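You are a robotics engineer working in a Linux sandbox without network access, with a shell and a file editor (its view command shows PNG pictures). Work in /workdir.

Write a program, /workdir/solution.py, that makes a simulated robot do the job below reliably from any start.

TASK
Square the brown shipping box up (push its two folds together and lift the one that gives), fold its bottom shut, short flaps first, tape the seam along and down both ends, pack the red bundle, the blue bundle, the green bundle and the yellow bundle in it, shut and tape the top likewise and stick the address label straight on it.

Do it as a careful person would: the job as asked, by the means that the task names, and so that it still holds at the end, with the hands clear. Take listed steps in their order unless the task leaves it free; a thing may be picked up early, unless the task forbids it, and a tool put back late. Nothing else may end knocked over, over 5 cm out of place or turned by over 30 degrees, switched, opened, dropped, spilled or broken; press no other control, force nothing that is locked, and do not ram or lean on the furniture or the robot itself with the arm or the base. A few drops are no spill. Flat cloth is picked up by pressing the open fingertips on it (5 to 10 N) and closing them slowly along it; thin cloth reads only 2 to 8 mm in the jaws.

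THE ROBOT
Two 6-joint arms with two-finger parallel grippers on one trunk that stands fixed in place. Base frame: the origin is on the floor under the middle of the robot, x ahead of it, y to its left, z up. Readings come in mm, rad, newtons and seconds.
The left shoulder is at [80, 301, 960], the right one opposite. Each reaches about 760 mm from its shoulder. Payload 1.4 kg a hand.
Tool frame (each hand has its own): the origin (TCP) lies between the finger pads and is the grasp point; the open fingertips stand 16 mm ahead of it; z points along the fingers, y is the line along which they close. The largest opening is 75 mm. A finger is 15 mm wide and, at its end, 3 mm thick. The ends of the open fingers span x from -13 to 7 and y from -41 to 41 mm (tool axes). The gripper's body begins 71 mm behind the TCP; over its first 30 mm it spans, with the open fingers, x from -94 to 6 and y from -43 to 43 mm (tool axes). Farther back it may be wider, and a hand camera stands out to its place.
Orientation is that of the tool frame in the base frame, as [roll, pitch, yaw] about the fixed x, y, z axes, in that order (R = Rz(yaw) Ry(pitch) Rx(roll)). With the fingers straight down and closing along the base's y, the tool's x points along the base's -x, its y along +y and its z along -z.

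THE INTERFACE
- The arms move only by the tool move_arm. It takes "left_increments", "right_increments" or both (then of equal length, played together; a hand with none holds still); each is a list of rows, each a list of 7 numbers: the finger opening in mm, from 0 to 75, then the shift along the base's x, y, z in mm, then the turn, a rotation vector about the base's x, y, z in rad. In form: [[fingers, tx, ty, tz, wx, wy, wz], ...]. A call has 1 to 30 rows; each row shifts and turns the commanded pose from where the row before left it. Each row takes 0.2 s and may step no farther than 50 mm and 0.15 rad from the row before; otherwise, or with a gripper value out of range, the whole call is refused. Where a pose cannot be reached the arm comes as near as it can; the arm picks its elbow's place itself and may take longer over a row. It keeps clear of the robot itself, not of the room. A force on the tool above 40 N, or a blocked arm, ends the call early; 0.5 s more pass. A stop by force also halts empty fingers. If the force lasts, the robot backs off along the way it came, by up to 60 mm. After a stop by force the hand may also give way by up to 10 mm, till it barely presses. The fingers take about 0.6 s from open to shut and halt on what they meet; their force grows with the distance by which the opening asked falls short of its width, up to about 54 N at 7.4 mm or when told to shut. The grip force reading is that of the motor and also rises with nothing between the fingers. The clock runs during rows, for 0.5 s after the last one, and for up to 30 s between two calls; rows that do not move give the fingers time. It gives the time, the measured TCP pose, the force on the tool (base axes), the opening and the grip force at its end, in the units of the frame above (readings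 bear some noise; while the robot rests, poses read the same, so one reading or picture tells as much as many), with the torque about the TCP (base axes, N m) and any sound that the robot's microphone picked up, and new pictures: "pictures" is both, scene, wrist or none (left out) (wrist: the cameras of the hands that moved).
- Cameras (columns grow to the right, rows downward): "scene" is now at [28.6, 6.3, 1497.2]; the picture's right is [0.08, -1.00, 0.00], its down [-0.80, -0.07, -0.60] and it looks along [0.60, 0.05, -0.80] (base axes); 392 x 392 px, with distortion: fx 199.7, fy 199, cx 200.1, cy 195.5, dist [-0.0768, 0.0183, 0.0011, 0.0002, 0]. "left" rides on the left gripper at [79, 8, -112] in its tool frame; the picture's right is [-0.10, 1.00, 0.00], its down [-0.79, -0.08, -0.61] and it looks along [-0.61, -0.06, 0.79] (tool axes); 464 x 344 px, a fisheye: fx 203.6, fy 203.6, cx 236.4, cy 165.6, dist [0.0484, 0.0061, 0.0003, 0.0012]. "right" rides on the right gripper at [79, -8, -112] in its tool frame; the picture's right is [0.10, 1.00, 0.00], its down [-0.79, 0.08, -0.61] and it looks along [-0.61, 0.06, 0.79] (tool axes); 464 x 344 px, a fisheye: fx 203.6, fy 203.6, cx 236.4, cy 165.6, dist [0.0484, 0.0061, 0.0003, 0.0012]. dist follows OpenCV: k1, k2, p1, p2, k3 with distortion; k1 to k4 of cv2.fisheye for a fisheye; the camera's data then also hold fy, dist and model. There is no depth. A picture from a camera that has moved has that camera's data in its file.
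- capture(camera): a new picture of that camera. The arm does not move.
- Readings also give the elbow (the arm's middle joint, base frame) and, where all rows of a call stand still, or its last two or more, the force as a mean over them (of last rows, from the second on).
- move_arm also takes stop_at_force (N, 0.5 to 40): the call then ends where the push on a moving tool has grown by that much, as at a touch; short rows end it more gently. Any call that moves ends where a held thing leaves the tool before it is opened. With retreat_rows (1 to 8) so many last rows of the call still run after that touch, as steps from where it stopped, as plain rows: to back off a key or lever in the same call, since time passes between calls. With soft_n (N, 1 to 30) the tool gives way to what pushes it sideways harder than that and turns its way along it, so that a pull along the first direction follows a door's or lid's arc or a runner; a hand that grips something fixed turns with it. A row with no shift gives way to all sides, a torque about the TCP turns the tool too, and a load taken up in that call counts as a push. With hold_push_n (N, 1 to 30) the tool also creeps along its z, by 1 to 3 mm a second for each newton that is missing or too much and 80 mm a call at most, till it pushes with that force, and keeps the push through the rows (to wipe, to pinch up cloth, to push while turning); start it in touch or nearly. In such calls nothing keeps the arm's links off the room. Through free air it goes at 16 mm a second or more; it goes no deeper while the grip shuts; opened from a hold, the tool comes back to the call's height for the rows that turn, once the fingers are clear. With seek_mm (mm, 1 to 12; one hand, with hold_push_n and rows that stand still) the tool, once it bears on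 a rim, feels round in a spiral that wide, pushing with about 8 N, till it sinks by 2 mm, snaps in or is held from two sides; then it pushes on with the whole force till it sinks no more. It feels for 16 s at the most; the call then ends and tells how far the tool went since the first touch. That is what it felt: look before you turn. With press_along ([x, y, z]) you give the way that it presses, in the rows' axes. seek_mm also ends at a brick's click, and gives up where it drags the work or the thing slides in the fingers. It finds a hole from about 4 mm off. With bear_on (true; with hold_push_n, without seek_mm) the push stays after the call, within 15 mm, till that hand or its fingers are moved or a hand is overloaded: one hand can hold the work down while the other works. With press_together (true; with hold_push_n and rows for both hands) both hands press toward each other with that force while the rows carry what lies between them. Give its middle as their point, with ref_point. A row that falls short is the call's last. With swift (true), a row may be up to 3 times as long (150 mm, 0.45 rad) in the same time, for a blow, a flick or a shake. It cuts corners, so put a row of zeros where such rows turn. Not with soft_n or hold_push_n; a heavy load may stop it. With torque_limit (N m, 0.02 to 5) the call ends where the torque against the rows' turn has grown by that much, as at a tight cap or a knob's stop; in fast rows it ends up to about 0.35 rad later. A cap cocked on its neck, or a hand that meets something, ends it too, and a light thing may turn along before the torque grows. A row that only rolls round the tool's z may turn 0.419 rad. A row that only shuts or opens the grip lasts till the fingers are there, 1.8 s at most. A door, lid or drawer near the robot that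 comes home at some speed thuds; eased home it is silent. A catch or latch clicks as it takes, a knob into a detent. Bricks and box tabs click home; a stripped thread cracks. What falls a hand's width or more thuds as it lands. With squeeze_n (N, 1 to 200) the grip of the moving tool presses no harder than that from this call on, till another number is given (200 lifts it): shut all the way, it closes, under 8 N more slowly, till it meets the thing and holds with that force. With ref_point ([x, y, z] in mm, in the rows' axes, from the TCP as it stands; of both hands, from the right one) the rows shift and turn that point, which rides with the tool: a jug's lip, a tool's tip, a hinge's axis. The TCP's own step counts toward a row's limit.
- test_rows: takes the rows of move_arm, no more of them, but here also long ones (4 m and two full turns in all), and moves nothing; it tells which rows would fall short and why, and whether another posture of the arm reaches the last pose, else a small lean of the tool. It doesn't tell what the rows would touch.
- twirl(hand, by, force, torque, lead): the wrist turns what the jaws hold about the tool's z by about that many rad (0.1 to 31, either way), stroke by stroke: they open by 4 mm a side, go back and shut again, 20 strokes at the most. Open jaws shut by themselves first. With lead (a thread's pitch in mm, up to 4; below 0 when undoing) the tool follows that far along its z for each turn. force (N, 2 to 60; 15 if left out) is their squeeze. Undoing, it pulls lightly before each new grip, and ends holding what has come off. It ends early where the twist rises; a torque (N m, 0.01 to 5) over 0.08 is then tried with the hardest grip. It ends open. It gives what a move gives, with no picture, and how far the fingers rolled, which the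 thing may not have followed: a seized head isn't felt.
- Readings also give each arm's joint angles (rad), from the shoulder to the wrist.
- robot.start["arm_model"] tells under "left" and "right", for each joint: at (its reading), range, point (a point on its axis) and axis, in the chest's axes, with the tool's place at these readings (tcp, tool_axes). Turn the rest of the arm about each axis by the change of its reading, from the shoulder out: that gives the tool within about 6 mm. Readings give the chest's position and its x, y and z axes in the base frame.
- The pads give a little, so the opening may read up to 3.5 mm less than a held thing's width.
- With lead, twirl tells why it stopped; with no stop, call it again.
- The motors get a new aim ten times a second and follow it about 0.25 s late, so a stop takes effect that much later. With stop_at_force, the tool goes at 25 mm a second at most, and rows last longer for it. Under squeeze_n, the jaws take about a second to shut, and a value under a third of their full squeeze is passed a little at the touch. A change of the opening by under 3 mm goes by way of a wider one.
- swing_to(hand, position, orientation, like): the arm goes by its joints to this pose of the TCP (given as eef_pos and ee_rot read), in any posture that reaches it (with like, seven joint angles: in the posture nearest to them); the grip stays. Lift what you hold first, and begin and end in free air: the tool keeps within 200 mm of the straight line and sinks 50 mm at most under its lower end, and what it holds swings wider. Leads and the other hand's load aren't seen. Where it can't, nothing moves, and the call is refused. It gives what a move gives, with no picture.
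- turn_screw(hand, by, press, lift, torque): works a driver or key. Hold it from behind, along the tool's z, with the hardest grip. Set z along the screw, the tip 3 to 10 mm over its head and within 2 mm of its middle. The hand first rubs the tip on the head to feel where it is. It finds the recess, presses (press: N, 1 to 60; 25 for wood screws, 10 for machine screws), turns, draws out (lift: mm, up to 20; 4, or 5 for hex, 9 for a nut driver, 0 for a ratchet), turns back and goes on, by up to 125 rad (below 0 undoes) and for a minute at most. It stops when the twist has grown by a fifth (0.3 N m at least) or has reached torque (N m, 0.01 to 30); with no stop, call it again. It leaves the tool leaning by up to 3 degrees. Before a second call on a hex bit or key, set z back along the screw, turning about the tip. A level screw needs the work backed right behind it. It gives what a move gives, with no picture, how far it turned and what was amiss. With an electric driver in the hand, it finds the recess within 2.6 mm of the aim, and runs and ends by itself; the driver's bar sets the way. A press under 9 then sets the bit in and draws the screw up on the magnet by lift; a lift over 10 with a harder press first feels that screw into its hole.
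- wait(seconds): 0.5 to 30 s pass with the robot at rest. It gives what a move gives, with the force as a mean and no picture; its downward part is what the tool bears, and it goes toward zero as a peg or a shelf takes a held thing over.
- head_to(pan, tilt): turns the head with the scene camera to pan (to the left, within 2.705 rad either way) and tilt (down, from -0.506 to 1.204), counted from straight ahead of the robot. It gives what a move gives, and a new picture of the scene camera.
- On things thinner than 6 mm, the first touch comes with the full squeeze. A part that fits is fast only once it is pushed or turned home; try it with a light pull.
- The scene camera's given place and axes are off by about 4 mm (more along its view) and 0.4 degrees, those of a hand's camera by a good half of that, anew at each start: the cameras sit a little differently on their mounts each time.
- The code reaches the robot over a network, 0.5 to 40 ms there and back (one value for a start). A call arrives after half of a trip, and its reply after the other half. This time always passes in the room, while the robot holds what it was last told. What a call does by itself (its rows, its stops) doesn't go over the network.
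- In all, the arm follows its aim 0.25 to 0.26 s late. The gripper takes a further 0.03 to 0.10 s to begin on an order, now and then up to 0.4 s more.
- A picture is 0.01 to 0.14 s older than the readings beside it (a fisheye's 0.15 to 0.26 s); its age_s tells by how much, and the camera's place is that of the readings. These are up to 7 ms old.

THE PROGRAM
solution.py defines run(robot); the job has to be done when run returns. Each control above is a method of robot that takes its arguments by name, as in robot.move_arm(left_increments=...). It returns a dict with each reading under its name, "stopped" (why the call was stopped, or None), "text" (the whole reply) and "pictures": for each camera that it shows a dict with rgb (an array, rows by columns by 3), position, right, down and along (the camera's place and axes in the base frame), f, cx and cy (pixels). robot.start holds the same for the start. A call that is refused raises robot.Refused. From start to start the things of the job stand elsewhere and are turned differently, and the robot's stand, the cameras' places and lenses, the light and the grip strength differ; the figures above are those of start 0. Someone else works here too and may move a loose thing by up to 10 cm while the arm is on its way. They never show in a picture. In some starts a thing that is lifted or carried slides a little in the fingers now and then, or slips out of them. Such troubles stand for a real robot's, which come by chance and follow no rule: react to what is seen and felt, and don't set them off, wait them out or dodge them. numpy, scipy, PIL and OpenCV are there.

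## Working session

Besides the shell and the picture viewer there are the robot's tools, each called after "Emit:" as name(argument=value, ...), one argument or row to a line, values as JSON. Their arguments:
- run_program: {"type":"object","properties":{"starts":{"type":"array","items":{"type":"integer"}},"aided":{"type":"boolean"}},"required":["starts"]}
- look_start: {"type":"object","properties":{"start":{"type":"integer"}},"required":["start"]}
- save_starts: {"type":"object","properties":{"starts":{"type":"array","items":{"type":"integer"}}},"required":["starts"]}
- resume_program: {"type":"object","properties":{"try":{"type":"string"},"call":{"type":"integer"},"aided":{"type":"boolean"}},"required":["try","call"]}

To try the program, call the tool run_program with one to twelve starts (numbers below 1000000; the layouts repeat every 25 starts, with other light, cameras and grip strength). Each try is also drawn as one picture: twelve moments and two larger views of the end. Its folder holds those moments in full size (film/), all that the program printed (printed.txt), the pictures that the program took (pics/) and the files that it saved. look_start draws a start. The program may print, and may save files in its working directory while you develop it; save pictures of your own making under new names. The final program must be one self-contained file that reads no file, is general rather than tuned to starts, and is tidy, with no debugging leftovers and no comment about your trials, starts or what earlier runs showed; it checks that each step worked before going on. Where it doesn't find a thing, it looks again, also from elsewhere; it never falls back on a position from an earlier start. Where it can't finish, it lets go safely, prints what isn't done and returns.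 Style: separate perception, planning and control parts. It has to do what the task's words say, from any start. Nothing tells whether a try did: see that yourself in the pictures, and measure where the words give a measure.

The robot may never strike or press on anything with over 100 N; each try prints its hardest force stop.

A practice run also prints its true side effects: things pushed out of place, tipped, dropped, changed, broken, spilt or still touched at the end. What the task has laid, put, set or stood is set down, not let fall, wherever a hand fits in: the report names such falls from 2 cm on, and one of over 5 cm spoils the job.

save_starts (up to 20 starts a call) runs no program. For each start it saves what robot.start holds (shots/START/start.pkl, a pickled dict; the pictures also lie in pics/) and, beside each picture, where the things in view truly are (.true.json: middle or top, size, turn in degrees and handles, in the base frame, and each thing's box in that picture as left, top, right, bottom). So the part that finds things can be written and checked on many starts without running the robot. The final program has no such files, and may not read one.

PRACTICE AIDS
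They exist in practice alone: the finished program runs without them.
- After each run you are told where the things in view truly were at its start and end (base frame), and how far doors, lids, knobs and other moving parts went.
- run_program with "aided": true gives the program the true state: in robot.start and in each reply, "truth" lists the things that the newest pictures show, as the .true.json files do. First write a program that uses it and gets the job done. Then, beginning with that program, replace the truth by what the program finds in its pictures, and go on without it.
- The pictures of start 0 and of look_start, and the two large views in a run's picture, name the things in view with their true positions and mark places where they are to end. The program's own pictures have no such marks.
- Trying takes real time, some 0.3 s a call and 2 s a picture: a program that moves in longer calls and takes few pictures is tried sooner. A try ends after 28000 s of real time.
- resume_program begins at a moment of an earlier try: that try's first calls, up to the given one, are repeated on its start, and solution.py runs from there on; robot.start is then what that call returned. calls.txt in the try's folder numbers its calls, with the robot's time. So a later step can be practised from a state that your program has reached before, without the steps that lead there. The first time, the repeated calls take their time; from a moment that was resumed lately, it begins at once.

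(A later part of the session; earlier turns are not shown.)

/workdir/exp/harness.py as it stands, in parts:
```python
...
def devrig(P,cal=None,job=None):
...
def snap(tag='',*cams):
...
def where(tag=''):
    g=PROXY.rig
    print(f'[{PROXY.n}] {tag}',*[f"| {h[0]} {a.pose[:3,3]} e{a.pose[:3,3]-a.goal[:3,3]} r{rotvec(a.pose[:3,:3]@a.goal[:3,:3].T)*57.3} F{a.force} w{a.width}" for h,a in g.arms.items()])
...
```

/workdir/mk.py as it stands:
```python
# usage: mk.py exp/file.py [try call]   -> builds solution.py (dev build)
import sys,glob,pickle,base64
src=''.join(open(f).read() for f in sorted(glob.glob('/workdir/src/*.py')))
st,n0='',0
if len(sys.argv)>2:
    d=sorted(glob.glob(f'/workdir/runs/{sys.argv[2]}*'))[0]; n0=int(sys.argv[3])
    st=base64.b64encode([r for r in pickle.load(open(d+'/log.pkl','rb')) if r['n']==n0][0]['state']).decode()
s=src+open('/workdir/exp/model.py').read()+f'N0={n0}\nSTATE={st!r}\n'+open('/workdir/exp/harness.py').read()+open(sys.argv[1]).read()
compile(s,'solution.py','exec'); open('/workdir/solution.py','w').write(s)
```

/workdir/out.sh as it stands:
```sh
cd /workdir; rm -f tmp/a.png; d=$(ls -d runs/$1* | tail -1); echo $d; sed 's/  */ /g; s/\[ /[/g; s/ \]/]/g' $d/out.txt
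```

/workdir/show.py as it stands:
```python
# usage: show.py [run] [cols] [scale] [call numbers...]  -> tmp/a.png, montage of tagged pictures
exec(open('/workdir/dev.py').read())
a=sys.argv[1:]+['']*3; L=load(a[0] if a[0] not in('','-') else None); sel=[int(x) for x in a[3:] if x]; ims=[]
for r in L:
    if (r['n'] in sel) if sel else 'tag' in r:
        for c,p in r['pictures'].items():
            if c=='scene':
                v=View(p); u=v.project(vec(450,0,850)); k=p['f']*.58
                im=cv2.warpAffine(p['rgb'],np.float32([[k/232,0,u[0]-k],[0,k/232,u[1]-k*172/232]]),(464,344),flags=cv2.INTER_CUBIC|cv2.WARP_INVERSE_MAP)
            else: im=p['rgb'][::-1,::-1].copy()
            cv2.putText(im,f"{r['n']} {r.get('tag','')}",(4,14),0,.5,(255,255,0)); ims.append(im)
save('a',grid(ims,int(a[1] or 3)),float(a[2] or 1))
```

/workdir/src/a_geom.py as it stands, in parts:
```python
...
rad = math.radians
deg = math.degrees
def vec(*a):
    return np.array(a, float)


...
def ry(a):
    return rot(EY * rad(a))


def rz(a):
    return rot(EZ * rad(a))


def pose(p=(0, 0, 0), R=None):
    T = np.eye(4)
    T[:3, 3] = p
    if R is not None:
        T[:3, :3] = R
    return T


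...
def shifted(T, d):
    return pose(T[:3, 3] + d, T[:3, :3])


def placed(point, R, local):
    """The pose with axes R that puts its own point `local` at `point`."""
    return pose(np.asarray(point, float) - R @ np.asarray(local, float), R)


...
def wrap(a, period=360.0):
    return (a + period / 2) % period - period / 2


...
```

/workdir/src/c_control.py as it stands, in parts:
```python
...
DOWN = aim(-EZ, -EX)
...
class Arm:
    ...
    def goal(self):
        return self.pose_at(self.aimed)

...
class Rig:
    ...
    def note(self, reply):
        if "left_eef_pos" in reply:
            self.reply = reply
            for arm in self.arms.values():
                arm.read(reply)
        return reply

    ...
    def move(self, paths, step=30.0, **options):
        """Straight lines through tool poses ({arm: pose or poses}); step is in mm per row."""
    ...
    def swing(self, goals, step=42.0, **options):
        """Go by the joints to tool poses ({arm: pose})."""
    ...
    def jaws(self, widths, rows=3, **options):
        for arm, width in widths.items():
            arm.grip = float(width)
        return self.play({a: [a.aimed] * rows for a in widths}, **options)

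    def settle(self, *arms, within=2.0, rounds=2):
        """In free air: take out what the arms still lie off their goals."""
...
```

View /workdir/runs/020_start6/film.png

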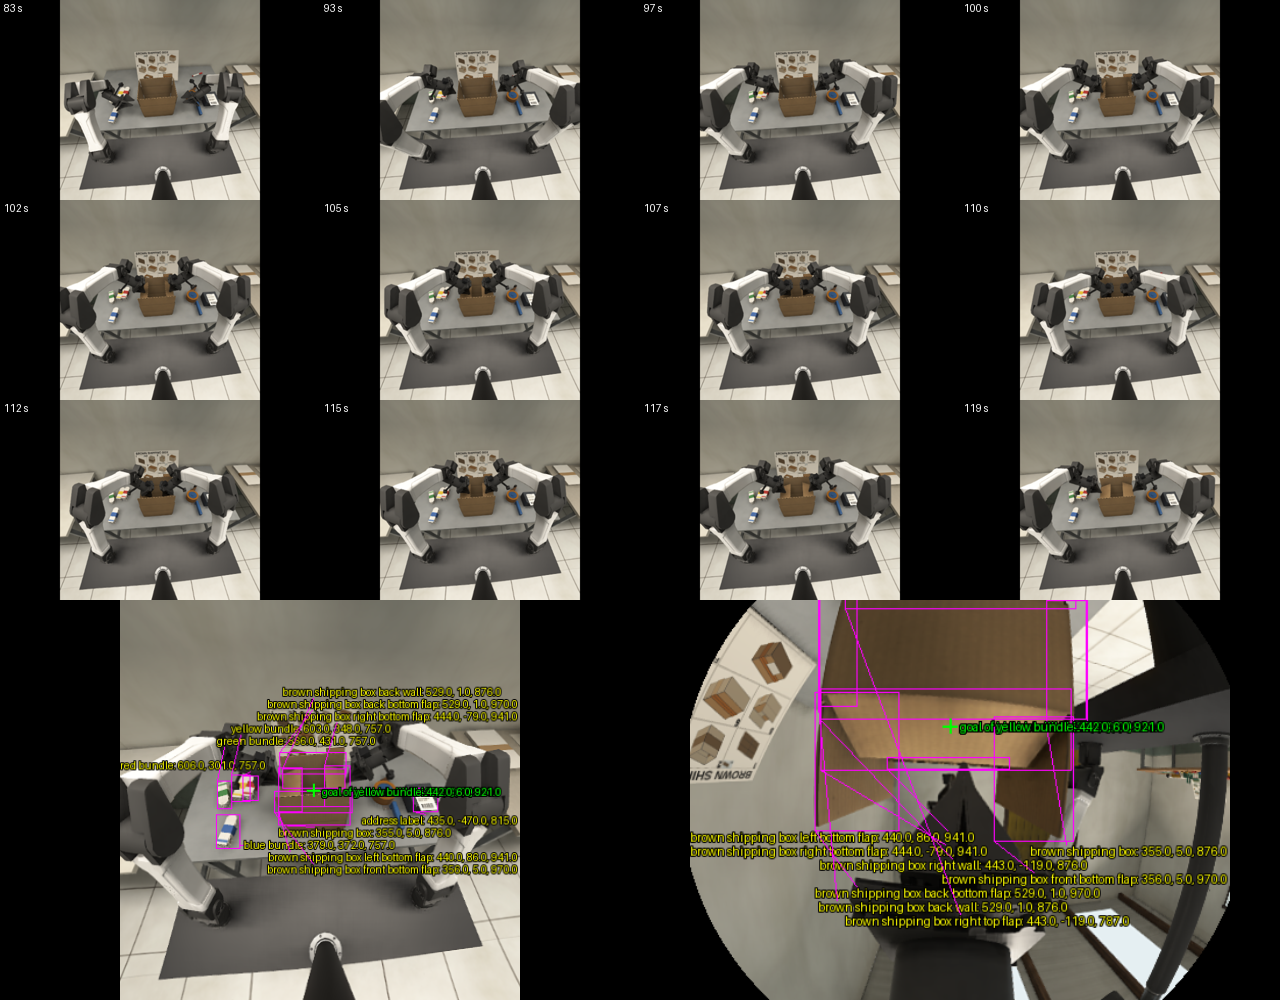

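```bash
cd /workdir; cat > exp/e15.py <<'E'
def main(P):
    g=devrig(P,6); L,R=g.left,g.right; A=(L,R)
    B=pose((442,3,923),rz(0))
    def hand(a,ang,r=66):
        s=a.side; d=vec(0,-s*math.sin(rad(ang)),math.cos(rad(ang))); n=vec(0,s*math.cos(rad(ang)),math.sin(rad(ang)))
        return B@placed(vec(0,122*s,0)+r*d+2*n,rz(-90*s)@ry(-np.interp(ang,[0,90,135],[60,42,25]))@DOWN,(np.interp(ang,[30,50],[-13,6]),0,16))
    a0=20
    for top,wait in ((110,0),(50,0),(110,20),(50,0),(50,10),(130,0),(50,0),(145,0),(50,0),(145,20),(50,0),(145,0),(50,0),(145,0),(50,0),(50,20)):
        g.move({a:[hand(a,x) for x in np.linspace(a0,top,7)[1:]] for a in A},15,rest=2); a0=top
        if wait: g.note(P.wait(seconds=wait))
        snap(f'{top} w{wait}')
        if top>60: print('      ',*[f'e{a.pose[:3,3]-a.goal[:3,3]} F{a.force}' for a in A])
E
python3 mk.py exp/e15.py 020 98 && python3 dry.py 020 98
```

```text
dry ok END call 134 real 1 cpu 1
```

Emit:
resume_program(
  try="020_start6",
  call=98,
  aided=true,
)

```text
start 6: the program ran to its end; ended at 240 s after 36 calls; force stops 0; side effects: none; picture: runs/021_start6/film.png
truly, at the start (base frame, mm): red bundle middle [571.0, 227.0, 757.0], turned -179.0 degrees; brown shipping box inside top [415.0, 60.0, 828.0], turned -90.0 degrees; blue bundle middle [379.0, 372.0, 757.0], turned 169.0 degrees; green bundle middle [566.0, 431.0, 757.0], turned 16.0 degrees; yellow bundle middle [589.0, 305.0, 757.0], turned 177.0 degrees; address label middle [435.0, -470.0, 815.0], turned -90.0 degrees; brown shipping box back bottom flap middle [366.0, -110.0, 752.0], turned to 0.0 degrees (shut 90.0, open 0.0); brown shipping box front bottom flap middle [366.0, 60.0, 742.0], turned to 0.0 degrees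 (shut 90.0, open 0.0); brown shipping box left bottom flap middle [370.0, 95.0, 749.0], turned to 0.0 degrees (shut 90.0, open 0.0); brown shipping box back wall middle [460.0, -110.0, 752.0], turned to 178.0 degrees (shut 90.0, open 0.0); brown shipping box left wall middle [460.0, 95.0, 749.0], turned to 2.0 degrees (shut 90.0, open 0.0); brown shipping box back top flap middle [554.0, -110.0, 752.0], turned to 0.0 degrees (shut 90.0, open 0.0); brown shipping box front top flap middle [554.0, 60.0, 742.0], turned to 0.0 degrees (shut 90.0, open 0.0); brown shipping box left top flap middle [550.0, 95.0, 749.0], turned to 0.0 degrees (shut 90.0, open 0.0); blue tape gun middle [473.0, -326.0, 769.0], turned 2.0 degrees
truly, at the end (base frame, mm): brown shipping box middle [355.0, 6.0, 876.0], turned -90.0 degrees; red bundle middle [606.0, 301.0, 757.0], turned 168.0 degrees; brown shipping box inside top [442.0, 7.0, 921.0], turned -90.0 degrees; blue bundle middle [379.0, 372.0, 757.0], turned 169.0 degrees; green bundle middle [566.0, 431.0, 757.0], turned 16.0 degrees; yellow bundle middle [603.0, 348.0, 757.0], turned 168.0 degrees; address label middle [435.0, -470.0, 815.0], turned -90.0 degrees; brown shipping box right bottom flap middle [444.0, -76.0, 927.0], turned to 84.8 degrees (shut 90.0, open 0.0); brown shipping box left bottom flap middle [440.0, 82.0, 929.0], turned to 82.4 degrees (shut 90.0, open 0.0); brown shipping box right wall middle [443.0, -119.0, 876.0], turned to 87.8 degrees (shut 90.0, open 0.0); brown shipping box left wall middle [441.0, 125.0, 876.0], turned to 87.8 degrees (shut 90.0, open 0.0); brown shipping box front bottom flap middle [356.0, 6.0, 970.0], turned to 0.6 degrees (shut 90.0, open 0.0); brown shipping box back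 bottom flap middle [529.0, 1.0, 970.0], turned to 0.0 degrees (shut 90.0, open 0.0); brown shipping box back wall middle [529.0, 1.0, 876.0], turned to 92.2 degrees (shut 90.0, open 0.0); brown shipping box right top flap middle [443.0, -119.0, 787.0], turned to -0.0 degrees (shut 90.0, open 0.0); brown shipping box left top flap middle [441.0, 124.0, 787.0], turned to 1.1 degrees (shut 90.0, open 0.0)
truly, parts that move: brown shipping box back bottom flap turns from 90 (shut) to 0 (open) degrees: 0 at the start, 0 to 0 on the way, 0 at the end; brown shipping box front bottom flap turns from 90 (shut) to 0 (open) degrees: 0 at the start, 0 to 1.1 on the way, 0.6 at the end; brown shipping box left bottom flap turns from 90 (shut) to 0 (open) degrees: 0 at the start, 0 to 133.7 on the way, 82.4 at the end; brown shipping box back wall turns from 90 (shut) to 0 (open) degrees: 178 at the start, 90.8 to 178 on the way, 92.2 at the end; brown shipping box left wall turns from 90 (shut) to 0 (open) degrees: 2 at the start, 2 to 89.2 on the way, 87.8 at the end; brown shipping box back top flap turns from 90 (shut) to 0 (open) degrees: 0 at the start, 0 to 0 on the way, 0 at the end; brown shipping box front top flap turns from 90 (shut) to 0 (open) degrees: 0 at the start, 0 to 0.3 on the way, 0.3 at the end; brown shipping box left top flap turns from 90 (shut) to 0 (open) degrees: 0 at the start, 0 to 1.2 on the way, 1.1 at the end
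```

```bash
cd /workdir; sh out.sh
```

```text
runs/021_start6
[100] t=122.1 110 w0: kbf=0 kw=92 box[355.0, 5.0, 876.0] yaw-90.0 tilt90 fbf=1 ftf=0 lbf=102 ltf=1 lw=88 rbf=107 rtf=-0 rw=88
 e[-1.8 -3.7 8.5] F[-3.8 1.5 0.9] e[-2.3 6.3 4.6] F[-4.4 -1.4 0.6]
[102] t=124.3 50 w0: kbf=0 kw=92 box[355.0, 5.0, 876.0] yaw-90.0 tilt90 fbf=1 lbf=62 ltf=1 lw=88 rbf=65 rtf=-0 rw=88
[105] t=147.1 110 w20: kbf=0 kw=92 box[355.0, 5.0, 876.0] yaw-90.0 tilt90 fbf=1 ftf=0 lbf=101 ltf=1 lw=88 rbf=108 rtf=-0 rw=88
 e[1.3 -4.7 9.6] F[-3.8 1.6 0.8] e[-1.6 7. 4.1] F[-3.7 -1.2 0.8]
[107] t=149.3 50 w0: kbf=0 kw=92 box[355.0, 5.0, 876.0] yaw-90.0 tilt90 fbf=1 lbf=62 ltf=1 lw=88 rbf=65 rtf=-0 rw=88
[110] t=162.1 50 w10: kbf=0 kw=92 box[355.0, 5.0, 876.0] yaw-90.0 tilt90 fbf=1 lbf=62 ltf=1 lw=88 rbf=65 rtf=-0 rw=88
[112] t=165.5 130 w0: kbf=0 kw=92 box[355.0, 5.0, 876.0] yaw-90.0 tilt90 fbf=1 ftf=0 lbf=117 ltf=1 lw=88 rbf=122 rtf=-0 rw=88
 e[2. -8.9 11.4] F[-4.8 1.1 1.] e[-1.2 11.2 6.4] F[-3.6 -0.8 1.1]
[114] t=169.0 50 w0: kbf=0 kw=92 box[355.0, 5.0, 876.0] yaw-90.0 tilt90 fbf=1 lbf=65 ltf=1 lw=88 rbf=69 rtf=-0 rw=88
[116] t=172.4 145 w0: kbf=0 kw=92 box[355.0, 6.0, 876.0] yaw-90.0 tilt90 fbf=1 ftf=0 lbf=130 ltf=1 lw=88 rbf=137 rtf=-0 rw=88
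 e[2.9 -11.6 9.1] F[0.1 -1.8 3.6] e[-0.7 11.5 4.1] F[-0.1 1.9 3.1]
[118] t=175.8 50 w0: kbf=0 kw=92 box[355.0, 6.0, 876.0] yaw-90.0 tilt90 fbf=1 lbf=73 ltf=1 lw=88 rbf=75 rtf=-0 rw=88
[121] t=199.8 145 w20: kbf=0 kw=92 box[355.0, 6.0, 876.0] yaw-90.0 tilt90 fbf=1 ftf=0 lbf=134 ltf=1 lw=88 rbf=139 rtf=-0 rw=88
 e[2.6 -8. 5.7] F[-0.6 -1.4 2.8] e[-0.6 8.8 2.7] F[-0.5 1.6 2.8]
[123] t=203.2 50 w0: kbf=0 kw=92 box[355.0, 6.0, 876.0] yaw-90.0 tilt90 fbf=1 lbf=81 ltf=1 lw=88 rbf=84 rtf=-0 rw=88
[125] t=206.7 145 w0: kbf=0 kw=92 box[355.0, 6.0, 876.0] yaw-90.0 tilt90 fbf=1 ftf=0 lbf=132 ltf=1 lw=88 rbf=140 rtf=-0 rw=88
 e[2.5 -8.6 8.2] F[0. -1.6 3.] e[-2.5 9.5 1.3] F[-0.4 1.7 2.6]
[127] t=210.2 50 w0: kbf=0 kw=92 box[355.0, 6.0, 876.0] yaw-90.0 tilt90 fbf=1 lbf=81 ltf=1 lw=88 rbf=85 rtf=-0 rw=88
[129] t=213.6 145 w0: kbf=0 kw=92 box[355.0, 6.0, 876.0] yaw-90.0 tilt90 fbf=1 ftf=0 lbf=132 ltf=1 lw=88 rbf=138 rtf=-0 rw=88
 e[3.1 -9. 7.6] F[0.4 -1.4 3.1] e[-2.7 10. 3.7] F[0.1 1.7 2.8]
[131] t=217.0 50 w0: kbf=0 kw=92 box[355.0, 6.0, 876.0] yaw-90.0 tilt90 fbf=1 lbf=82 ltf=1 lw=88 rbf=85 rtf=-0 rw=88
[134] t=239.8 50 w20: kbf=0 kw=92 box[355.0, 6.0, 876.0] yaw-90.0 tilt90 fbf=1 lbf=82 ltf=1 lw=88 rbf=85 rtf=-0 rw=88
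END call 134 real 94 cpu 1
```

```bash
cd /workdir
cat > exp/e16.py <<'E'
def main(P):
    g=devrig(P,6); L,R=g.left,g.right; A=(L,R)
    def B(y): return pose((442+10*y/90,3,927),rz(y))
    grasp=pose((87,102,60),rz(-90)@ry(-60)@DOWN)
    g.move({a:shifted(a.goal,(0,a.side*70,10)) for a in A}); L.grip=40
    g.swing({L:B(0)@grasp@pose((0,0,-60)),R:pose((350,-330,950),rz(40)@ry(-30)@DOWN)}); g.settle(L)
    g.move({L:B(0)@grasp},15); g.jaws({L:0},rows=4); where(); snap('pinch','scene','left')
    g.move({L:[B(y)@grasp for y in range(10,91,10)]},20,rest=2); where(); snap('turned')
    g.jaws({L:40}); g.move({L:L.goal@pose((0,0,-60))}); snap('free')
    T=P.truth; c=(vec(*T['left wall']['centre'])+T['right wall']['centre'])/2; d=vec(*T['left wall']['centre'])-T['right wall']['centre']
    C=pose((c[0],c[1],927),rz(wrap(deg(math.atan2(d[1],d[0])),180))); print(C)
    def hand(a,ang,r=68):
        s=a.side; d=vec(0,-s*math.sin(rad(ang)),math.cos(rad(ang))); n=vec(0,s*math.cos(rad(ang)),math.sin(rad(ang)))
        return C@placed(vec(0,87*s,0)+r*d+2*n,rz(-90*s)@ry(-np.interp(ang,[0,90],[60,50]))@DOWN,(np.interp(ang,[30,50],[-13,6]),0,16))
    for a in A: a.grip=0
    g.move({L:shifted(L.goal,(0,120,0))})
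    g.swing({a:shifted(hand(a,-15),(0,a.side*30,0)) for a in A}); g.move({a:hand(a,-15) for a in A}); g.settle(L,R); a0=-15
    for top in (10,25,40,55,70,90,70,50,30):
        g.move({a:[hand(a,x) for x in np.linspace(a0,top,4)[1:]] for a in A},12,rest=2); a0=top; snap(str(top))
        print('      ',*[f'e{a.pose[:3,3]-a.goal[:3,3]} F{a.force}' for a in A])
E
python3 mk.py exp/e16.py 020 98 && python3 dry.py 020 98
```

```text
Traceback (most recent call last):
  File "/workdir/solution.py", line 514, in run
    try: main(P)
         ~~~~^^^
  File "/workdir/solution.py", line 537, in main
    g.swing({a:shifted(hand(a,-15),(0,a.side*30,0)) for a in A}); g.move({a:hand(a,-15) for a in A}); g.settle(L,R); a0=-15
    ~~~~~~~^^^^^^^^^^^^^^^^^^^^^^^^^^^^^^^^^^^^^^^^^^^^^^^^^^^^^
  File "/workdir/solution.py", line 404, in swing
    raise Trouble(f"the {arm.name} arm can't reach {T[:3, 3].round()}")
<run_path>.Trouble: the left arm can't reach [569.  34. 989.]
END call 112 real 0 cpu 1
```

Emit:
resume_program(
  try="020_start6",
  call=98,
  aided=true,
)

```text
start 6: the program ran to its end; ended at 136 s after 14 calls; force stops 0; side effects: none; picture: runs/022_start6/film.png
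truly, at the start (base frame, mm): red bundle middle [571.0, 227.0, 757.0], turned -179.0 degrees; brown shipping box inside top [415.0, 60.0, 828.0], turned -90.0 degrees; blue bundle middle [379.0, 372.0, 757.0], turned 169.0 degrees; green bundle middle [566.0, 431.0, 757.0], turned 16.0 degrees; yellow bundle middle [589.0, 305.0, 757.0], turned 177.0 degrees; address label middle [435.0, -470.0, 815.0], turned -90.0 degrees; brown shipping box back bottom flap middle [366.0, -110.0, 752.0], turned to 0.0 degrees (shut 90.0, open 0.0); brown shipping box front bottom flap middle [366.0, 60.0, 742.0], turned to 0.0 degrees (shut 90.0, open 0.0); brown shipping box left bottom flap middle [370.0, 95.0, 749.0], turned to 0.0 degrees (shut 90.0, open 0.0); brown shipping box back wall middle [460.0, -110.0, 752.0], turned to 178.0 degrees (shut 90.0, open 0.0); brown shipping box left wall middle [460.0, 95.0, 749.0], turned to 2.0 degrees (shut 90.0, open 0.0); brown shipping box back top flap middle [554.0, -110.0, 752.0], turned to 0.0 degrees (shut 90.0, open 0.0); brown shipping box front top flap middle [554.0, 60.0, 742.0], turned to 0.0 degrees (shut 90.0, open 0.0); brown shipping box left top flap middle [550.0, 95.0, 749.0], turned to 0.0 degrees (shut 90.0, open 0.0); blue tape gun middle [473.0, -326.0, 769.0], turned 2.0 degrees
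truly, at the end (base frame, mm): brown shipping box middle [438.0, -88.0, 876.0], turned -1.0 degrees; red bundle middle [606.0, 301.0, 757.0], turned 168.0 degrees; brown shipping box inside top [439.0, -1.0, 921.0], turned -1.0 degrees; blue bundle middle [379.0, 372.0, 757.0], turned 169.0 degrees; green bundle middle [566.0, 431.0, 757.0], turned 16.0 degrees; yellow bundle middle [603.0, 348.0, 757.0], turned 168.0 degrees; address label middle [435.0, -470.0, 815.0], turned -90.0 degrees; brown shipping box back bottom flap middle [447.0, 85.0, 970.0], turned to 0.6 degrees (shut 90.0, open 0.0); blue tape gun middle [474.0, -329.0, 769.0], turned 1.0 degrees; brown shipping box left bottom flap middle [358.0, -1.0, 944.0], turned to 61.4 degrees (shut 90.0, open 0.0); brown shipping box back wall middle [447.0, 86.0, 876.0], turned to 92.1 degrees (shut 90.0, open 0.0); label feeder middle [461.0, -470.0, 777.0], turned -90.0 degrees; brown shipping box left wall middle [320.0, 1.0, 876.0], turned to 87.9 degrees (shut 90.0, open 0.0); brown shipping box front bottom flap middle [438.0, -87.0, 970.0], turned to 1.0 degrees (shut 90.0, open 0.0); brown shipping box front top flap middle [438.0, -88.0, 783.0], turned to 0.2 degrees (shut 90.0, open 0.0); brown shipping box back top flap middle [447.0, 85.0, 783.0], turned to 0.7 degrees (shut 90.0, open 0.0)
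truly, parts that move: brown shipping box back bottom flap turns from 90 (shut) to 0 (open) degrees: 0 at the start, -0.1 to 0.6 on the way, 0.6 at the end; brown shipping box front bottom flap turns from 90 (shut) to 0 (open) degrees: 0 at the start, 0 to 1.1 on the way, 1 at the end; brown shipping box left bottom flap turns from 90 (shut) to 0 (open) degrees: 0 at the start, 0 to 66.3 on the way, 61.4 at the end; brown shipping box back wall turns from 90 (shut) to 0 (open) degrees: 178 at the start, 92 to 178 on the way, 92.1 at the end; brown shipping box left wall turns from 90 (shut) to 0 (open) degrees: 2 at the start, 2 to 88 on the way, 87.9 at the end; brown shipping box back top flap turns from 90 (shut) to 0 (open) degrees: 0 at the start, 0 to 1.7 on the way, 0.7 at the end; brown shipping box front top flap turns from 90 (shut) to 0 (open) degrees: 0 at the start, 0 to 0.2 on the way, 0.2 at the end; brown shipping box left top flap turns from 90 (shut) to 0 (open) degrees: 0 at the start, 0 to 1.2 on the way, 1.2 at the end
```

```bash
cd /workdir; sh out.sh; python3 show.py - 4 0.6
```

```text
runs/022_start6
[104] | l [530.6 103.2 977.4] e[1.7 -1.9 -9.6] r[-0. 0.9 -0.3] F[6.7 0.8 1.4] w2.7 | r [346.9 -328.9 944.5] e[-3.1 1.1 -5.5] r[0.3 0.8 1.2] F[2.8 -0.8 1.2] w0.0
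[106] t=127.4 pinch: kbf=-0 ktf=2 kw=92 box[355.0, 6.0, 876.0] yaw-90.0 tilt90 fbf=1 lbf=62 ltf=1 lw=88 rbf=65
[107] | l [347.3 87.9 981.8] e[-2.8 -1.9 -5.2] r[0.4 0.9 -0.9] F[-1.1 2.9 -2.7] w2.6 | r [346.6 -329.1 944.2] e[-3.4 0.9 -5.8] r[0.2 0.8 1.1] F[2.7 -0.7 0.9] w0.0
[108] t=132.2 turned: kbf=1 ktf=1 kw=92 box[438.0, -88.0, 877.0] yaw-1.0 tilt90 fbf=1 lbf=62 ltf=1 lw=88 rbf=65
[111] t=135.0 free: kbf=1 kw=92 box[438.0, -88.0, 876.0] yaw-1.0 tilt90 fbf=1 lbf=61 ltf=1 lw=88 rbf=65
[[0.7 0.7 0. 381.5]
 [-0.7 0.7 0. -59.]
 [0. 0. 1. 927.]
 [0. 0. 0. 1.]]
Traceback (most recent call last):
 File "solution.py", line 514, in run
 try: main(P)
 ~~~~^^^
 File "solution.py", line 537, in main
 g.swing({a:shifted(hand(a,-15),(0,a.side*30,0)) for a in A}); g.move({a:hand(a,-15) for a in A}); g.settle(L,R); a0=-15
 ~~~~~~~^^^^^^^^^^^^^^^^^^^^^^^^^^^^^^^^^^^^^^^^^^^^^^^^^^^^^
 File "solution.py", line 404, in swing
 raise Trouble(f"the {arm.name} arm can't reach {T[:3, 3].round()}")
<run_path>.Trouble: the left arm can't reach [470. 62. 989.]
END call 112 real 15 cpu 1
```

View /workdir/tmp/a.png

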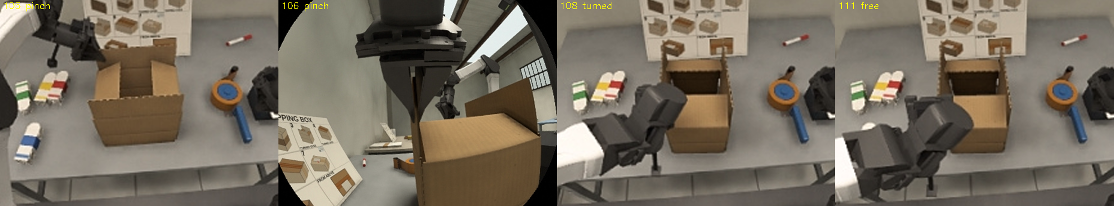

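```bash
cd /workdir
cat > exp/e17.py <<'E'
def main(P):
    g=devrig(P,6); L,R=g.left,g.right; A=(L,R)
    C=pose((442,-1,927),rz(-1))
    def hand(a,ang,r=68):
        s=a.side; d=vec(0,-s*math.sin(rad(ang)),math.cos(rad(ang))); n=vec(0,s*math.cos(rad(ang)),math.sin(rad(ang)))
        return C@placed(vec(0,87*s,0)+r*d+2*n,rz(-75*s)@ry(-np.interp(ang,[0,90],[60,50]))@DOWN,(np.interp(ang,[30,50],[-13,6]),0,16))
    for a in A: a.grip=0
    g.swing({a:shifted(hand(a,-15),(0,a.side*30,0)) for a in A}); g.move({a:hand(a,-15) for a in A}); g.settle(L,R); a0=-15
    for top in (10,25,40,55,70,90,70,50,30):
        g.move({a:[hand(a,x) for x in np.linspace(a0,top,4)[1:]] for a in A},12,rest=2); a0=top; snap(str(top))
        print('      ',*[f'e{a.pose[:3,3]-a.goal[:3,3]} F{a.force}' for a in A])
E
python3 mk.py exp/e17.py 022 112 && python3 dry.py 022 112
```

```text
dry ok END call 134 real 0 cpu 1
```

Emit:
resume_program(
  try="022_start6",
  call=112,
  aided=true,
)

```text
start 6: the program ran to its end; ended at 157 s after 22 calls; force stops 0; side effects: ct back bottom is still touched; ct front bottom is still touched; picture: runs/023_start6/film.png
truly, at the start (base frame, mm): red bundle middle [571.0, 227.0, 757.0], turned -179.0 degrees; brown shipping box inside top [415.0, 60.0, 828.0], turned -90.0 degrees; blue bundle middle [379.0, 372.0, 757.0], turned 169.0 degrees; green bundle middle [566.0, 431.0, 757.0], turned 16.0 degrees; yellow bundle middle [589.0, 305.0, 757.0], turned 177.0 degrees; address label middle [435.0, -470.0, 815.0], turned -90.0 degrees; brown shipping box back bottom flap middle [366.0, -110.0, 752.0], turned to 0.0 degrees (shut 90.0, open 0.0); brown shipping box front bottom flap middle [366.0, 60.0, 742.0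], turned to 0.0 degrees (shut 90.0, open 0.0); brown shipping box left bottom flap middle [370.0, 95.0, 749.0], turned to 0.0 degrees (shut 90.0, open 0.0); brown shipping box back wall middle [460.0, -110.0, 752.0], turned to 178.0 degrees (shut 90.0, open 0.0); brown shipping box left wall middle [460.0, 95.0, 749.0], turned to 2.0 degrees (shut 90.0, open 0.0); brown shipping box back top flap middle [554.0, -110.0, 752.0], turned to 0.0 degrees (shut 90.0, open 0.0); brown shipping box front top flap middle [554.0, 60.0, 742.0], turned to 0.0 degrees (shut 90.0, open 0.0); brown shipping box left top flap middle [550.0, 95.0, 749.0], turned to 0.0 degrees (shut 90.0, open 0.0); blue tape gun middle [473.0, -326.0, 769.0], turned 2.0 degrees
truly, at the end (base frame, mm): brown shipping box middle [458.0, -90.0, 876.0], turned -4.0 degrees; red bundle middle [606.0, 301.0, 757.0], turned 168.0 degrees; brown shipping box inside top [464.0, -3.0, 921.0], turned -4.0 degrees; blue bundle middle [379.0, 372.0, 757.0], turned 169.0 degrees; green bundle middle [566.0, 431.0, 757.0], turned 16.0 degrees; yellow bundle middle [603.0, 348.0, 757.0], turned 168.0 degrees; address label middle [435.0, -470.0, 815.0], turned -90.0 degrees; brown shipping box front bottom flap middle [458.0, -86.0, 970.0], turned to 4.6 degrees (shut 90.0, open 0.0); brown shipping box back bottom flap middle [470.0, 80.0, 970.0], turned to 5.1 degrees (shut 90.0, open 0.0); brown shipping box back wall middle [470.0, 84.0, 876.0], turned to 90.2 degrees (shut 90.0, open 0.0); brown shipping box left bottom flap middle [380.0, 3.0, 944.0], turned to 61.8 degrees (shut 90.0, open 0.0); brown shipping box right bottom flap middle [546.0, -9.0, 941.0], turned to 65.2 degrees (shut 90.0, open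 0.0); brown shipping box left wall middle [342.0, 6.0, 876.0], turned to 89.8 degrees (shut 90.0, open 0.0); brown shipping box front top flap middle [458.0, -89.0, 783.0], turned to 0.3 degrees (shut 90.0, open 0.0); brown shipping box back top flap middle [470.0, 83.0, 783.0], turned to 0.7 degrees (shut 90.0, open 0.0); brown shipping box right wall middle [586.0, -11.0, 876.0], turned to 89.8 degrees (shut 90.0, open 0.0)
truly, parts that move: brown shipping box back bottom flap turns from 90 (shut) to 0 (open) degrees: 0 at the start, -0.1 to 5.3 on the way, 5.1 at the end; brown shipping box front bottom flap turns from 90 (shut) to 0 (open) degrees: 0 at the start, 0 to 5.2 on the way, 4.6 at the end; brown shipping box left bottom flap turns from 90 (shut) to 0 (open) degrees: 0 at the start, 0 to 66.3 on the way, 61.8 at the end; brown shipping box back wall turns from 90 (shut) to 0 (open) degrees: 178 at the start, 89.9 to 178 on the way, 90.2 at the end; brown shipping box left wall turns from 90 (shut) to 0 (open) degrees: 2 at the start, 2 to 90.1 on the way, 89.8 at the end; brown shipping box back top flap turns from 90 (shut) to 0 (open) degrees: 0 at the start, 0 to 3 on the way, 0.7 at the end; brown shipping box front top flap turns from 90 (shut) to 0 (open) degrees: 0 at the start, -1.9 to 0.3 on the way, 0.3 at the end; brown shipping box left top flap turns from 90 (shut) to 0 (open) degrees: 0 at the start, 0 to 1.2 on the way, 1.1 at the end
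```

```bash
cd /workdir; sh out.sh; python3 show.py - 5 0.55
```

```text
runs/023_start6
[118] t=144.0 10: kbf=2 ktf=1 kw=92 box[443.0, -89.0, 877.0] yaw-1.0 tilt90 fbf=2 ftf=0 lbf=61 lw=88 rbf=65 rw=88
 e[1.4 6.6 -4.9] F[-2.3 2. -2.1] e[1. -4.4 -4.1] F[-2.8 -1.2 -1.8]
[120] t=145.6 25: kbf=5 ktf=1 kw=90 box[449.0, -88.0, 876.0] yaw-3.0 tilt90 fbf=4 ftf=0 lbf=61 lw=90 rbf=65 rw=90
 e[7.5 18.3 -0.6] F[-4. 6.9 -0.] e[5.7 -16.7 0.7] F[-4. -6.8 0.1]
[122] t=147.2 40: kbf=5 ktf=1 kw=90 box[463.0, -88.0, 876.0] yaw-3.0 tilt90 fbf=5 ftf=0 lbf=61 lw=90 rbf=65 rw=90
 e[19.4 37.3 0.3] F[-4.2 12.3 1.3] e[16.1 -34.1 1.6] F[-4.8 -11.7 0.7]
[124] t=148.8 55: kbf=5 ktf=1 kw=90 box[470.0, -86.0, 876.0] yaw-4.0 tilt90 fbf=5 ftf=-0 lbf=62 lw=90 rbf=65 rw=90
 e[30.1 56.3 -6.5] F[-1.8 15.4 0.4] e[21.1 -47.4 7.2] F[-5.8 -16.1 4.5]
[126] t=150.5 70: kbf=5 ktf=3 kw=90 box[472.0, -83.0, 876.0] yaw-4.0 tilt90 fbf=5 ftf=-2 lbf=62 lw=90 rbf=65 rw=90
 e[33.2 66.8 1.1] F[-3.5 19.2 4.2] e[22.5 -53. 21.2] F[-7.8 -20. 10.4]
[128] t=152.1 90: kbf=5 ktf=1 kw=90 box[484.0, -87.0, 876.0] yaw-3.0 tilt90 fbf=5 ftf=0 lbf=62 lw=90 rbf=65 rw=90
 e[42.1 66.5 20.1] F[-1.5 22.8 9.9] e[35. -64.1 15.2] F[-1.5 -22.2 10.8]
[130] t=153.7 70: kbf=5 ktf=1 kw=90 box[483.0, -87.0, 876.0] yaw-3.0 tilt90 fbf=5 ftf=0 lbf=62 lw=90 rbf=65 rw=90
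 e[41.7 63.1 -0.2] F[1.4 15.2 1.] e[34. -59.9 -4.5] F[0.9 -14.2 0.7]
[132] t=155.3 50: kbf=5 ktf=1 kw=90 box[477.0, -88.0, 876.0] yaw-3.0 tilt90 fbf=5 ftf=0 lbf=62 lw=90 rbf=65 rw=90
 e[27.1 51.8 -12.7] F[1.5 9.7 -0.8] e[19. -47.8 -11.8] F[1.5 -9.2 0.2]
[134] t=156.9 30: kbf=5 ktf=1 kw=90 box[458.0, -90.0, 876.0] yaw-4.0 tilt90 fbf=5 ftf=0 lbf=62 lw=90 rbf=65 rw=90
 e[11.3 24.5 -11.4] F[4.2 3.4 0.7] e[5.3 -23.6 -12.2] F[3.8 -4.3 1.2]
END call 134 real 25 cpu 1
```

View /workdir/tmp/a.png

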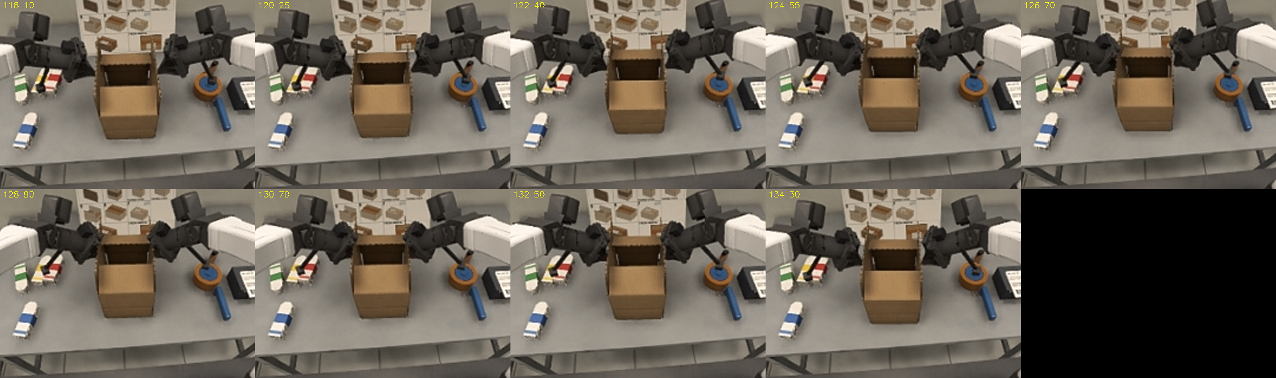

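```bash
cd /workdir
cat >> exp/harness.py <<'E'
def boxpose():
    T=PROXY.truth; f=vec(*T['box']['centre']); k=vec(*T['back wall']['centre'])
    return (f+k)/2, wrap(T['box']['yaw'],180)
E
cat > exp/e18.py <<'E'
def main(P):
    g=devrig(P,6); L,R=g.left,g.right; A=(L,R)
    def B(y): return pose((442+10*y/90,3,927),rz(y))
    grasp=pose((87,102,64),rz(-90)@ry(-60)@DOWN)
    g.move({a:shifted(a.goal,(0,a.side*70,10)) for a in A}); L.grip=40
    g.swing({L:B(0)@grasp@pose((0,0,-60)),R:pose((350,-330,950),rz(40)@ry(-30)@DOWN)}); g.settle(L)
    g.move({L:B(0)@grasp},15); g.jaws({L:0},rows=4)
    g.move({L:[B(y)@grasp for y in range(10,91,10)]},20,rest=2)
    g.jaws({L:40}); g.move({L:L.goal@pose((0,0,-60))}); g.move({L:shifted(L.goal,(0,120,0))}); snap('free')
    c,yaw=boxpose(); C=pose((c[0],c[1],927),rz(yaw))
    def hand(a,ang,r=68):
        s=a.side; d=vec(0,-s*math.sin(rad(ang)),math.cos(rad(ang))); n=vec(0,s*math.cos(rad(ang)),math.sin(rad(ang)))
        return C@placed(vec(0,87*s,0)+r*d+2*n,rz(-75*s)@ry(-np.interp(ang,[0,90],[60,50]))@DOWN,(np.interp(ang,[30,50],[-13,6]),0,16))
    for a in A: a.grip=0
    g.swing({a:shifted(hand(a,-15),(0,a.side*30,0)) for a in A}); g.move({a:hand(a,-15) for a in A}); g.settle(L,R); a0=-15
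    for top in (25,40,55,70,90,100,70,50,30):
        g.move({a:[hand(a,x) for x in np.linspace(a0,top,4)[1:]] for a in A},12,rest=2); a0=top; snap(str(top))
        print('      ',*[f'e{a.pose[:3,3]-a.goal[:3,3]} F{a.force}' for a in A])
E
python3 mk.py exp/e18.py 021 134
```

```text
(no output)
```

Emit:
resume_program(
  try="021_start6",
  call=134,
  aided=true,
)

```text
start 6: the program ran to its end; ended at 278 s after 33 calls; force stops 0; side effects: ct back bottom is still touched; picture: runs/024_start6/film.png
truly, at the start (base frame, mm): red bundle middle [571.0, 227.0, 757.0], turned -179.0 degrees; brown shipping box inside top [415.0, 60.0, 828.0], turned -90.0 degrees; blue bundle middle [379.0, 372.0, 757.0], turned 169.0 degrees; green bundle middle [566.0, 431.0, 757.0], turned 16.0 degrees; yellow bundle middle [589.0, 305.0, 757.0], turned 177.0 degrees; address label middle [435.0, -470.0, 815.0], turned -90.0 degrees; brown shipping box back bottom flap middle [366.0, -110.0, 752.0], turned to 0.0 degrees (shut 90.0, open 0.0); brown shipping box front bottom flap middle [366.0, 60.0, 742.0], turned to 0.0 degrees (shut 90.0, open 0.0); brown shipping box left bottom flap middle [370.0, 95.0, 749.0], turned to 0.0 degrees (shut 90.0, open 0.0); brown shipping box back wall middle [460.0, -110.0, 752.0], turned to 178.0 degrees (shut 90.0, open 0.0); brown shipping box left wall middle [460.0, 95.0, 749.0], turned to 2.0 degrees (shut 90.0, open 0.0); brown shipping box back top flap middle [554.0, -110.0, 752.0], turned to 0.0 degrees (shut 90.0, open 0.0); brown shipping box front top flap middle [554.0, 60.0, 742.0], turned to 0.0 degrees (shut 90.0, open 0.0); brown shipping box left top flap middle [550.0, 95.0, 749.0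], turned to 0.0 degrees (shut 90.0, open 0.0); blue tape gun middle [473.0, -326.0, 769.0], turned 2.0 degrees
truly, at the end (base frame, mm): brown shipping box middle [451.0, -86.0, 876.0], turned -3.0 degrees; red bundle middle [606.0, 301.0, 757.0], turned 168.0 degrees; brown shipping box inside top [456.0, 1.0, 921.0], turned -3.0 degrees; blue bundle middle [379.0, 372.0, 757.0], turned 169.0 degrees; green bundle middle [566.0, 431.0, 757.0], turned 16.0 degrees; yellow bundle middle [603.0, 348.0, 757.0], turned 168.0 degrees; address label middle [435.0, -470.0, 815.0], turned -90.0 degrees; brown shipping box front bottom flap middle [452.0, -65.0, 965.0], turned to 29.0 degrees (shut 90.0, open 0.0); brown shipping box back bottom flap middle [462.0, 64.0, 963.0], turned to 33.1 degrees (shut 90.0, open 0.0); brown shipping box left bottom flap middle [379.0, 5.0, 926.0], turned to 86.0 degrees (shut 90.0, open 0.0); brown shipping box back wall middle [463.0, 88.0, 876.0], turned to 90.6 degrees (shut 90.0, open 0.0); brown shipping box right bottom flap middle [536.0, -3.0, 926.0], turned to 86.5 degrees (shut 90.0, open 0.0); brown shipping box left wall middle [336.0, 8.0, 876.0], turned to 89.4 degrees (shut 90.0, open 0.0); brown shipping box front top flap middle [451.0, -85.0, 783.0], turned to 0.6 degrees (shut 90.0, open 0.0); brown shipping box back top flap middle [463.0, 87.0, 783.0], turned to 0.6 degrees (shut 90.0, open 0.0); brown shipping box left top flap middle [336.0, 8.0, 787.0], turned to 1.0 degrees (shut 90.0, open 0.0)
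truly, parts that move: brown shipping box back bottom flap turns from 90 (shut) to 0 (open) degrees: 0 at the start, -1 to 65.1 on the way, 33.1 at the end; brown shipping box front bottom flap turns from 90 (shut) to 0 (open) degrees: 0 at the start, 0 to 59.9 on the way, 29 at the end; brown shipping box left bottom flap turns from 90 (shut) to 0 (open) degrees: 0 at the start, 0 to 133.7 on the way, 86 at the end; brown shipping box back wall turns from 90 (shut) to 0 (open) degrees: 178 at the start, 90.1 to 178 on the way, 90.6 at the end; brown shipping box left wall turns from 90 (shut) to 0 (open) degrees: 2 at the start, 2 to 89.9 on the way, 89.4 at the end; brown shipping box back top flap turns from 90 (shut) to 0 (open) degrees: 0 at the start, 0 to 1.3 on the way, 0.6 at the end; brown shipping box front top flap turns from 90 (shut) to 0 (open) degrees: 0 at the start, 0 to 0.6 on the way, 0.6 at the end; brown shipping box left top flap turns from 90 (shut) to 0 (open) degrees: 0 at the start, 0 to 1.2 on the way, 1 at the end
```

```bash
cd /workdir; sh out.sh; python3 show.py - 5 0.55
```

```text
runs/024_start6
[145] t=256.9 free: kbf=1 ktf=1 kw=92 box[438.0, -89.0, 876.0] yaw-1.0 tilt90 fbf=1 ftf=0 lbf=81 lw=88
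[151] t=265.3 25: kbf=8 ktf=1 kw=91 box[445.0, -90.0, 876.0] yaw-3.0 tilt90 fbf=7 ftf=0 lbf=81 lw=89 rbf=85 rw=89
 e[6.3 15.1 0.9] F[-4.1 5.7 -0.7] e[5.4 -15. 3.4] F[-5. -5.4 -0.7]
[153] t=266.9 40: kbf=18 ktf=1 kw=90 box[456.0, -90.0, 876.0] yaw-3.0 tilt90 fbf=15 ftf=0 lbf=82 lw=90 rbf=84 rw=90
 e[12.4 25.6 0.5] F[-4.5 9.4 -0.] e[13.7 -25.4 3.2] F[-4.2 -8.6 0.1]
[155] t=268.5 55: kbf=20 ktf=1 kw=90 box[466.0, -89.0, 876.0] yaw-3.0 tilt90 fbf=17 ftf=0 lbf=82 lw=90 rbf=84 rw=90
 e[19.8 41. 5.4] F[-5.1 13.3 2.3] e[20.7 -39.3 7.3] F[-4.9 -14.1 3.]
[157] t=270.1 70: kbf=22 ktf=1 kw=90 box[474.0, -88.0, 876.0] yaw-3.0 tilt90 fbf=19 ftf=0 lbf=82 lw=90 rbf=84 rw=90
 e[27.1 47.3 19.2] F[-5.8 16.5 7.1] e[28.5 -45.3 22.5] F[-5.9 -16.6 7.4]
[159] t=271.7 90: kbf=26 ktf=1 kw=90 box[491.0, -88.0, 876.0] yaw-2.0 tilt90 fbf=23 ftf=0 lbf=84 lw=90 rbf=85 rw=90
 e[40.4 47.7 38.9] F[-4.2 17.4 12.7] e[43. -45.9 41.3] F[-3.4 -17.4 13.2]
[161] t=273.3 100: kbf=65 ktf=0 kw=90 box[493.0, -89.0, 876.0] yaw-2.0 tilt90 fbf=60 ftf=0 lbf=88 lw=90 rbf=88 rw=90
 e[41.7 24.1 29.6] F[1.6 7.5 7.6] e[46.9 -23.1 35.2] F[2. -7.1 7.8]
[163] t=274.9 70: kbf=59 ktf=0 kw=91 box[466.0, -87.0, 876.0] yaw-3.0 tilt90 fbf=53 ftf=0 lbf=88 lw=89 rbf=88 rw=89
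 e[17.8 17.8 7.5] F[-0.3 3.7 -0.3] e[21. -17.8 9.5] F[0.3 -3.9 0.1]
[165] t=276.5 50: kbf=46 ktf=1 kw=91 box[455.0, -85.0, 876.0] yaw-3.0 tilt90 fbf=39 ftf=1 lbf=87 lw=89 rbf=88 rw=89
 e[9.1 8.7 4.2] F[1.3 0.9 -0.7] e[10. -8.4 4.1] F[1.3 -0.8 -0.7]
[167] t=278.3 30: kbf=33 ktf=1 kw=91 box[451.0, -86.0, 876.0] yaw-3.0 tilt90 fbf=29 ftf=1 lbf=86 lw=89 rbf=86 rw=89
 e[3.6 1.3 4.7] F[3.9 -1.3 1.2] e[3.9 0. 4.3] F[3.6 1.7 0.7]
END call 167 real 48 cpu 1
```

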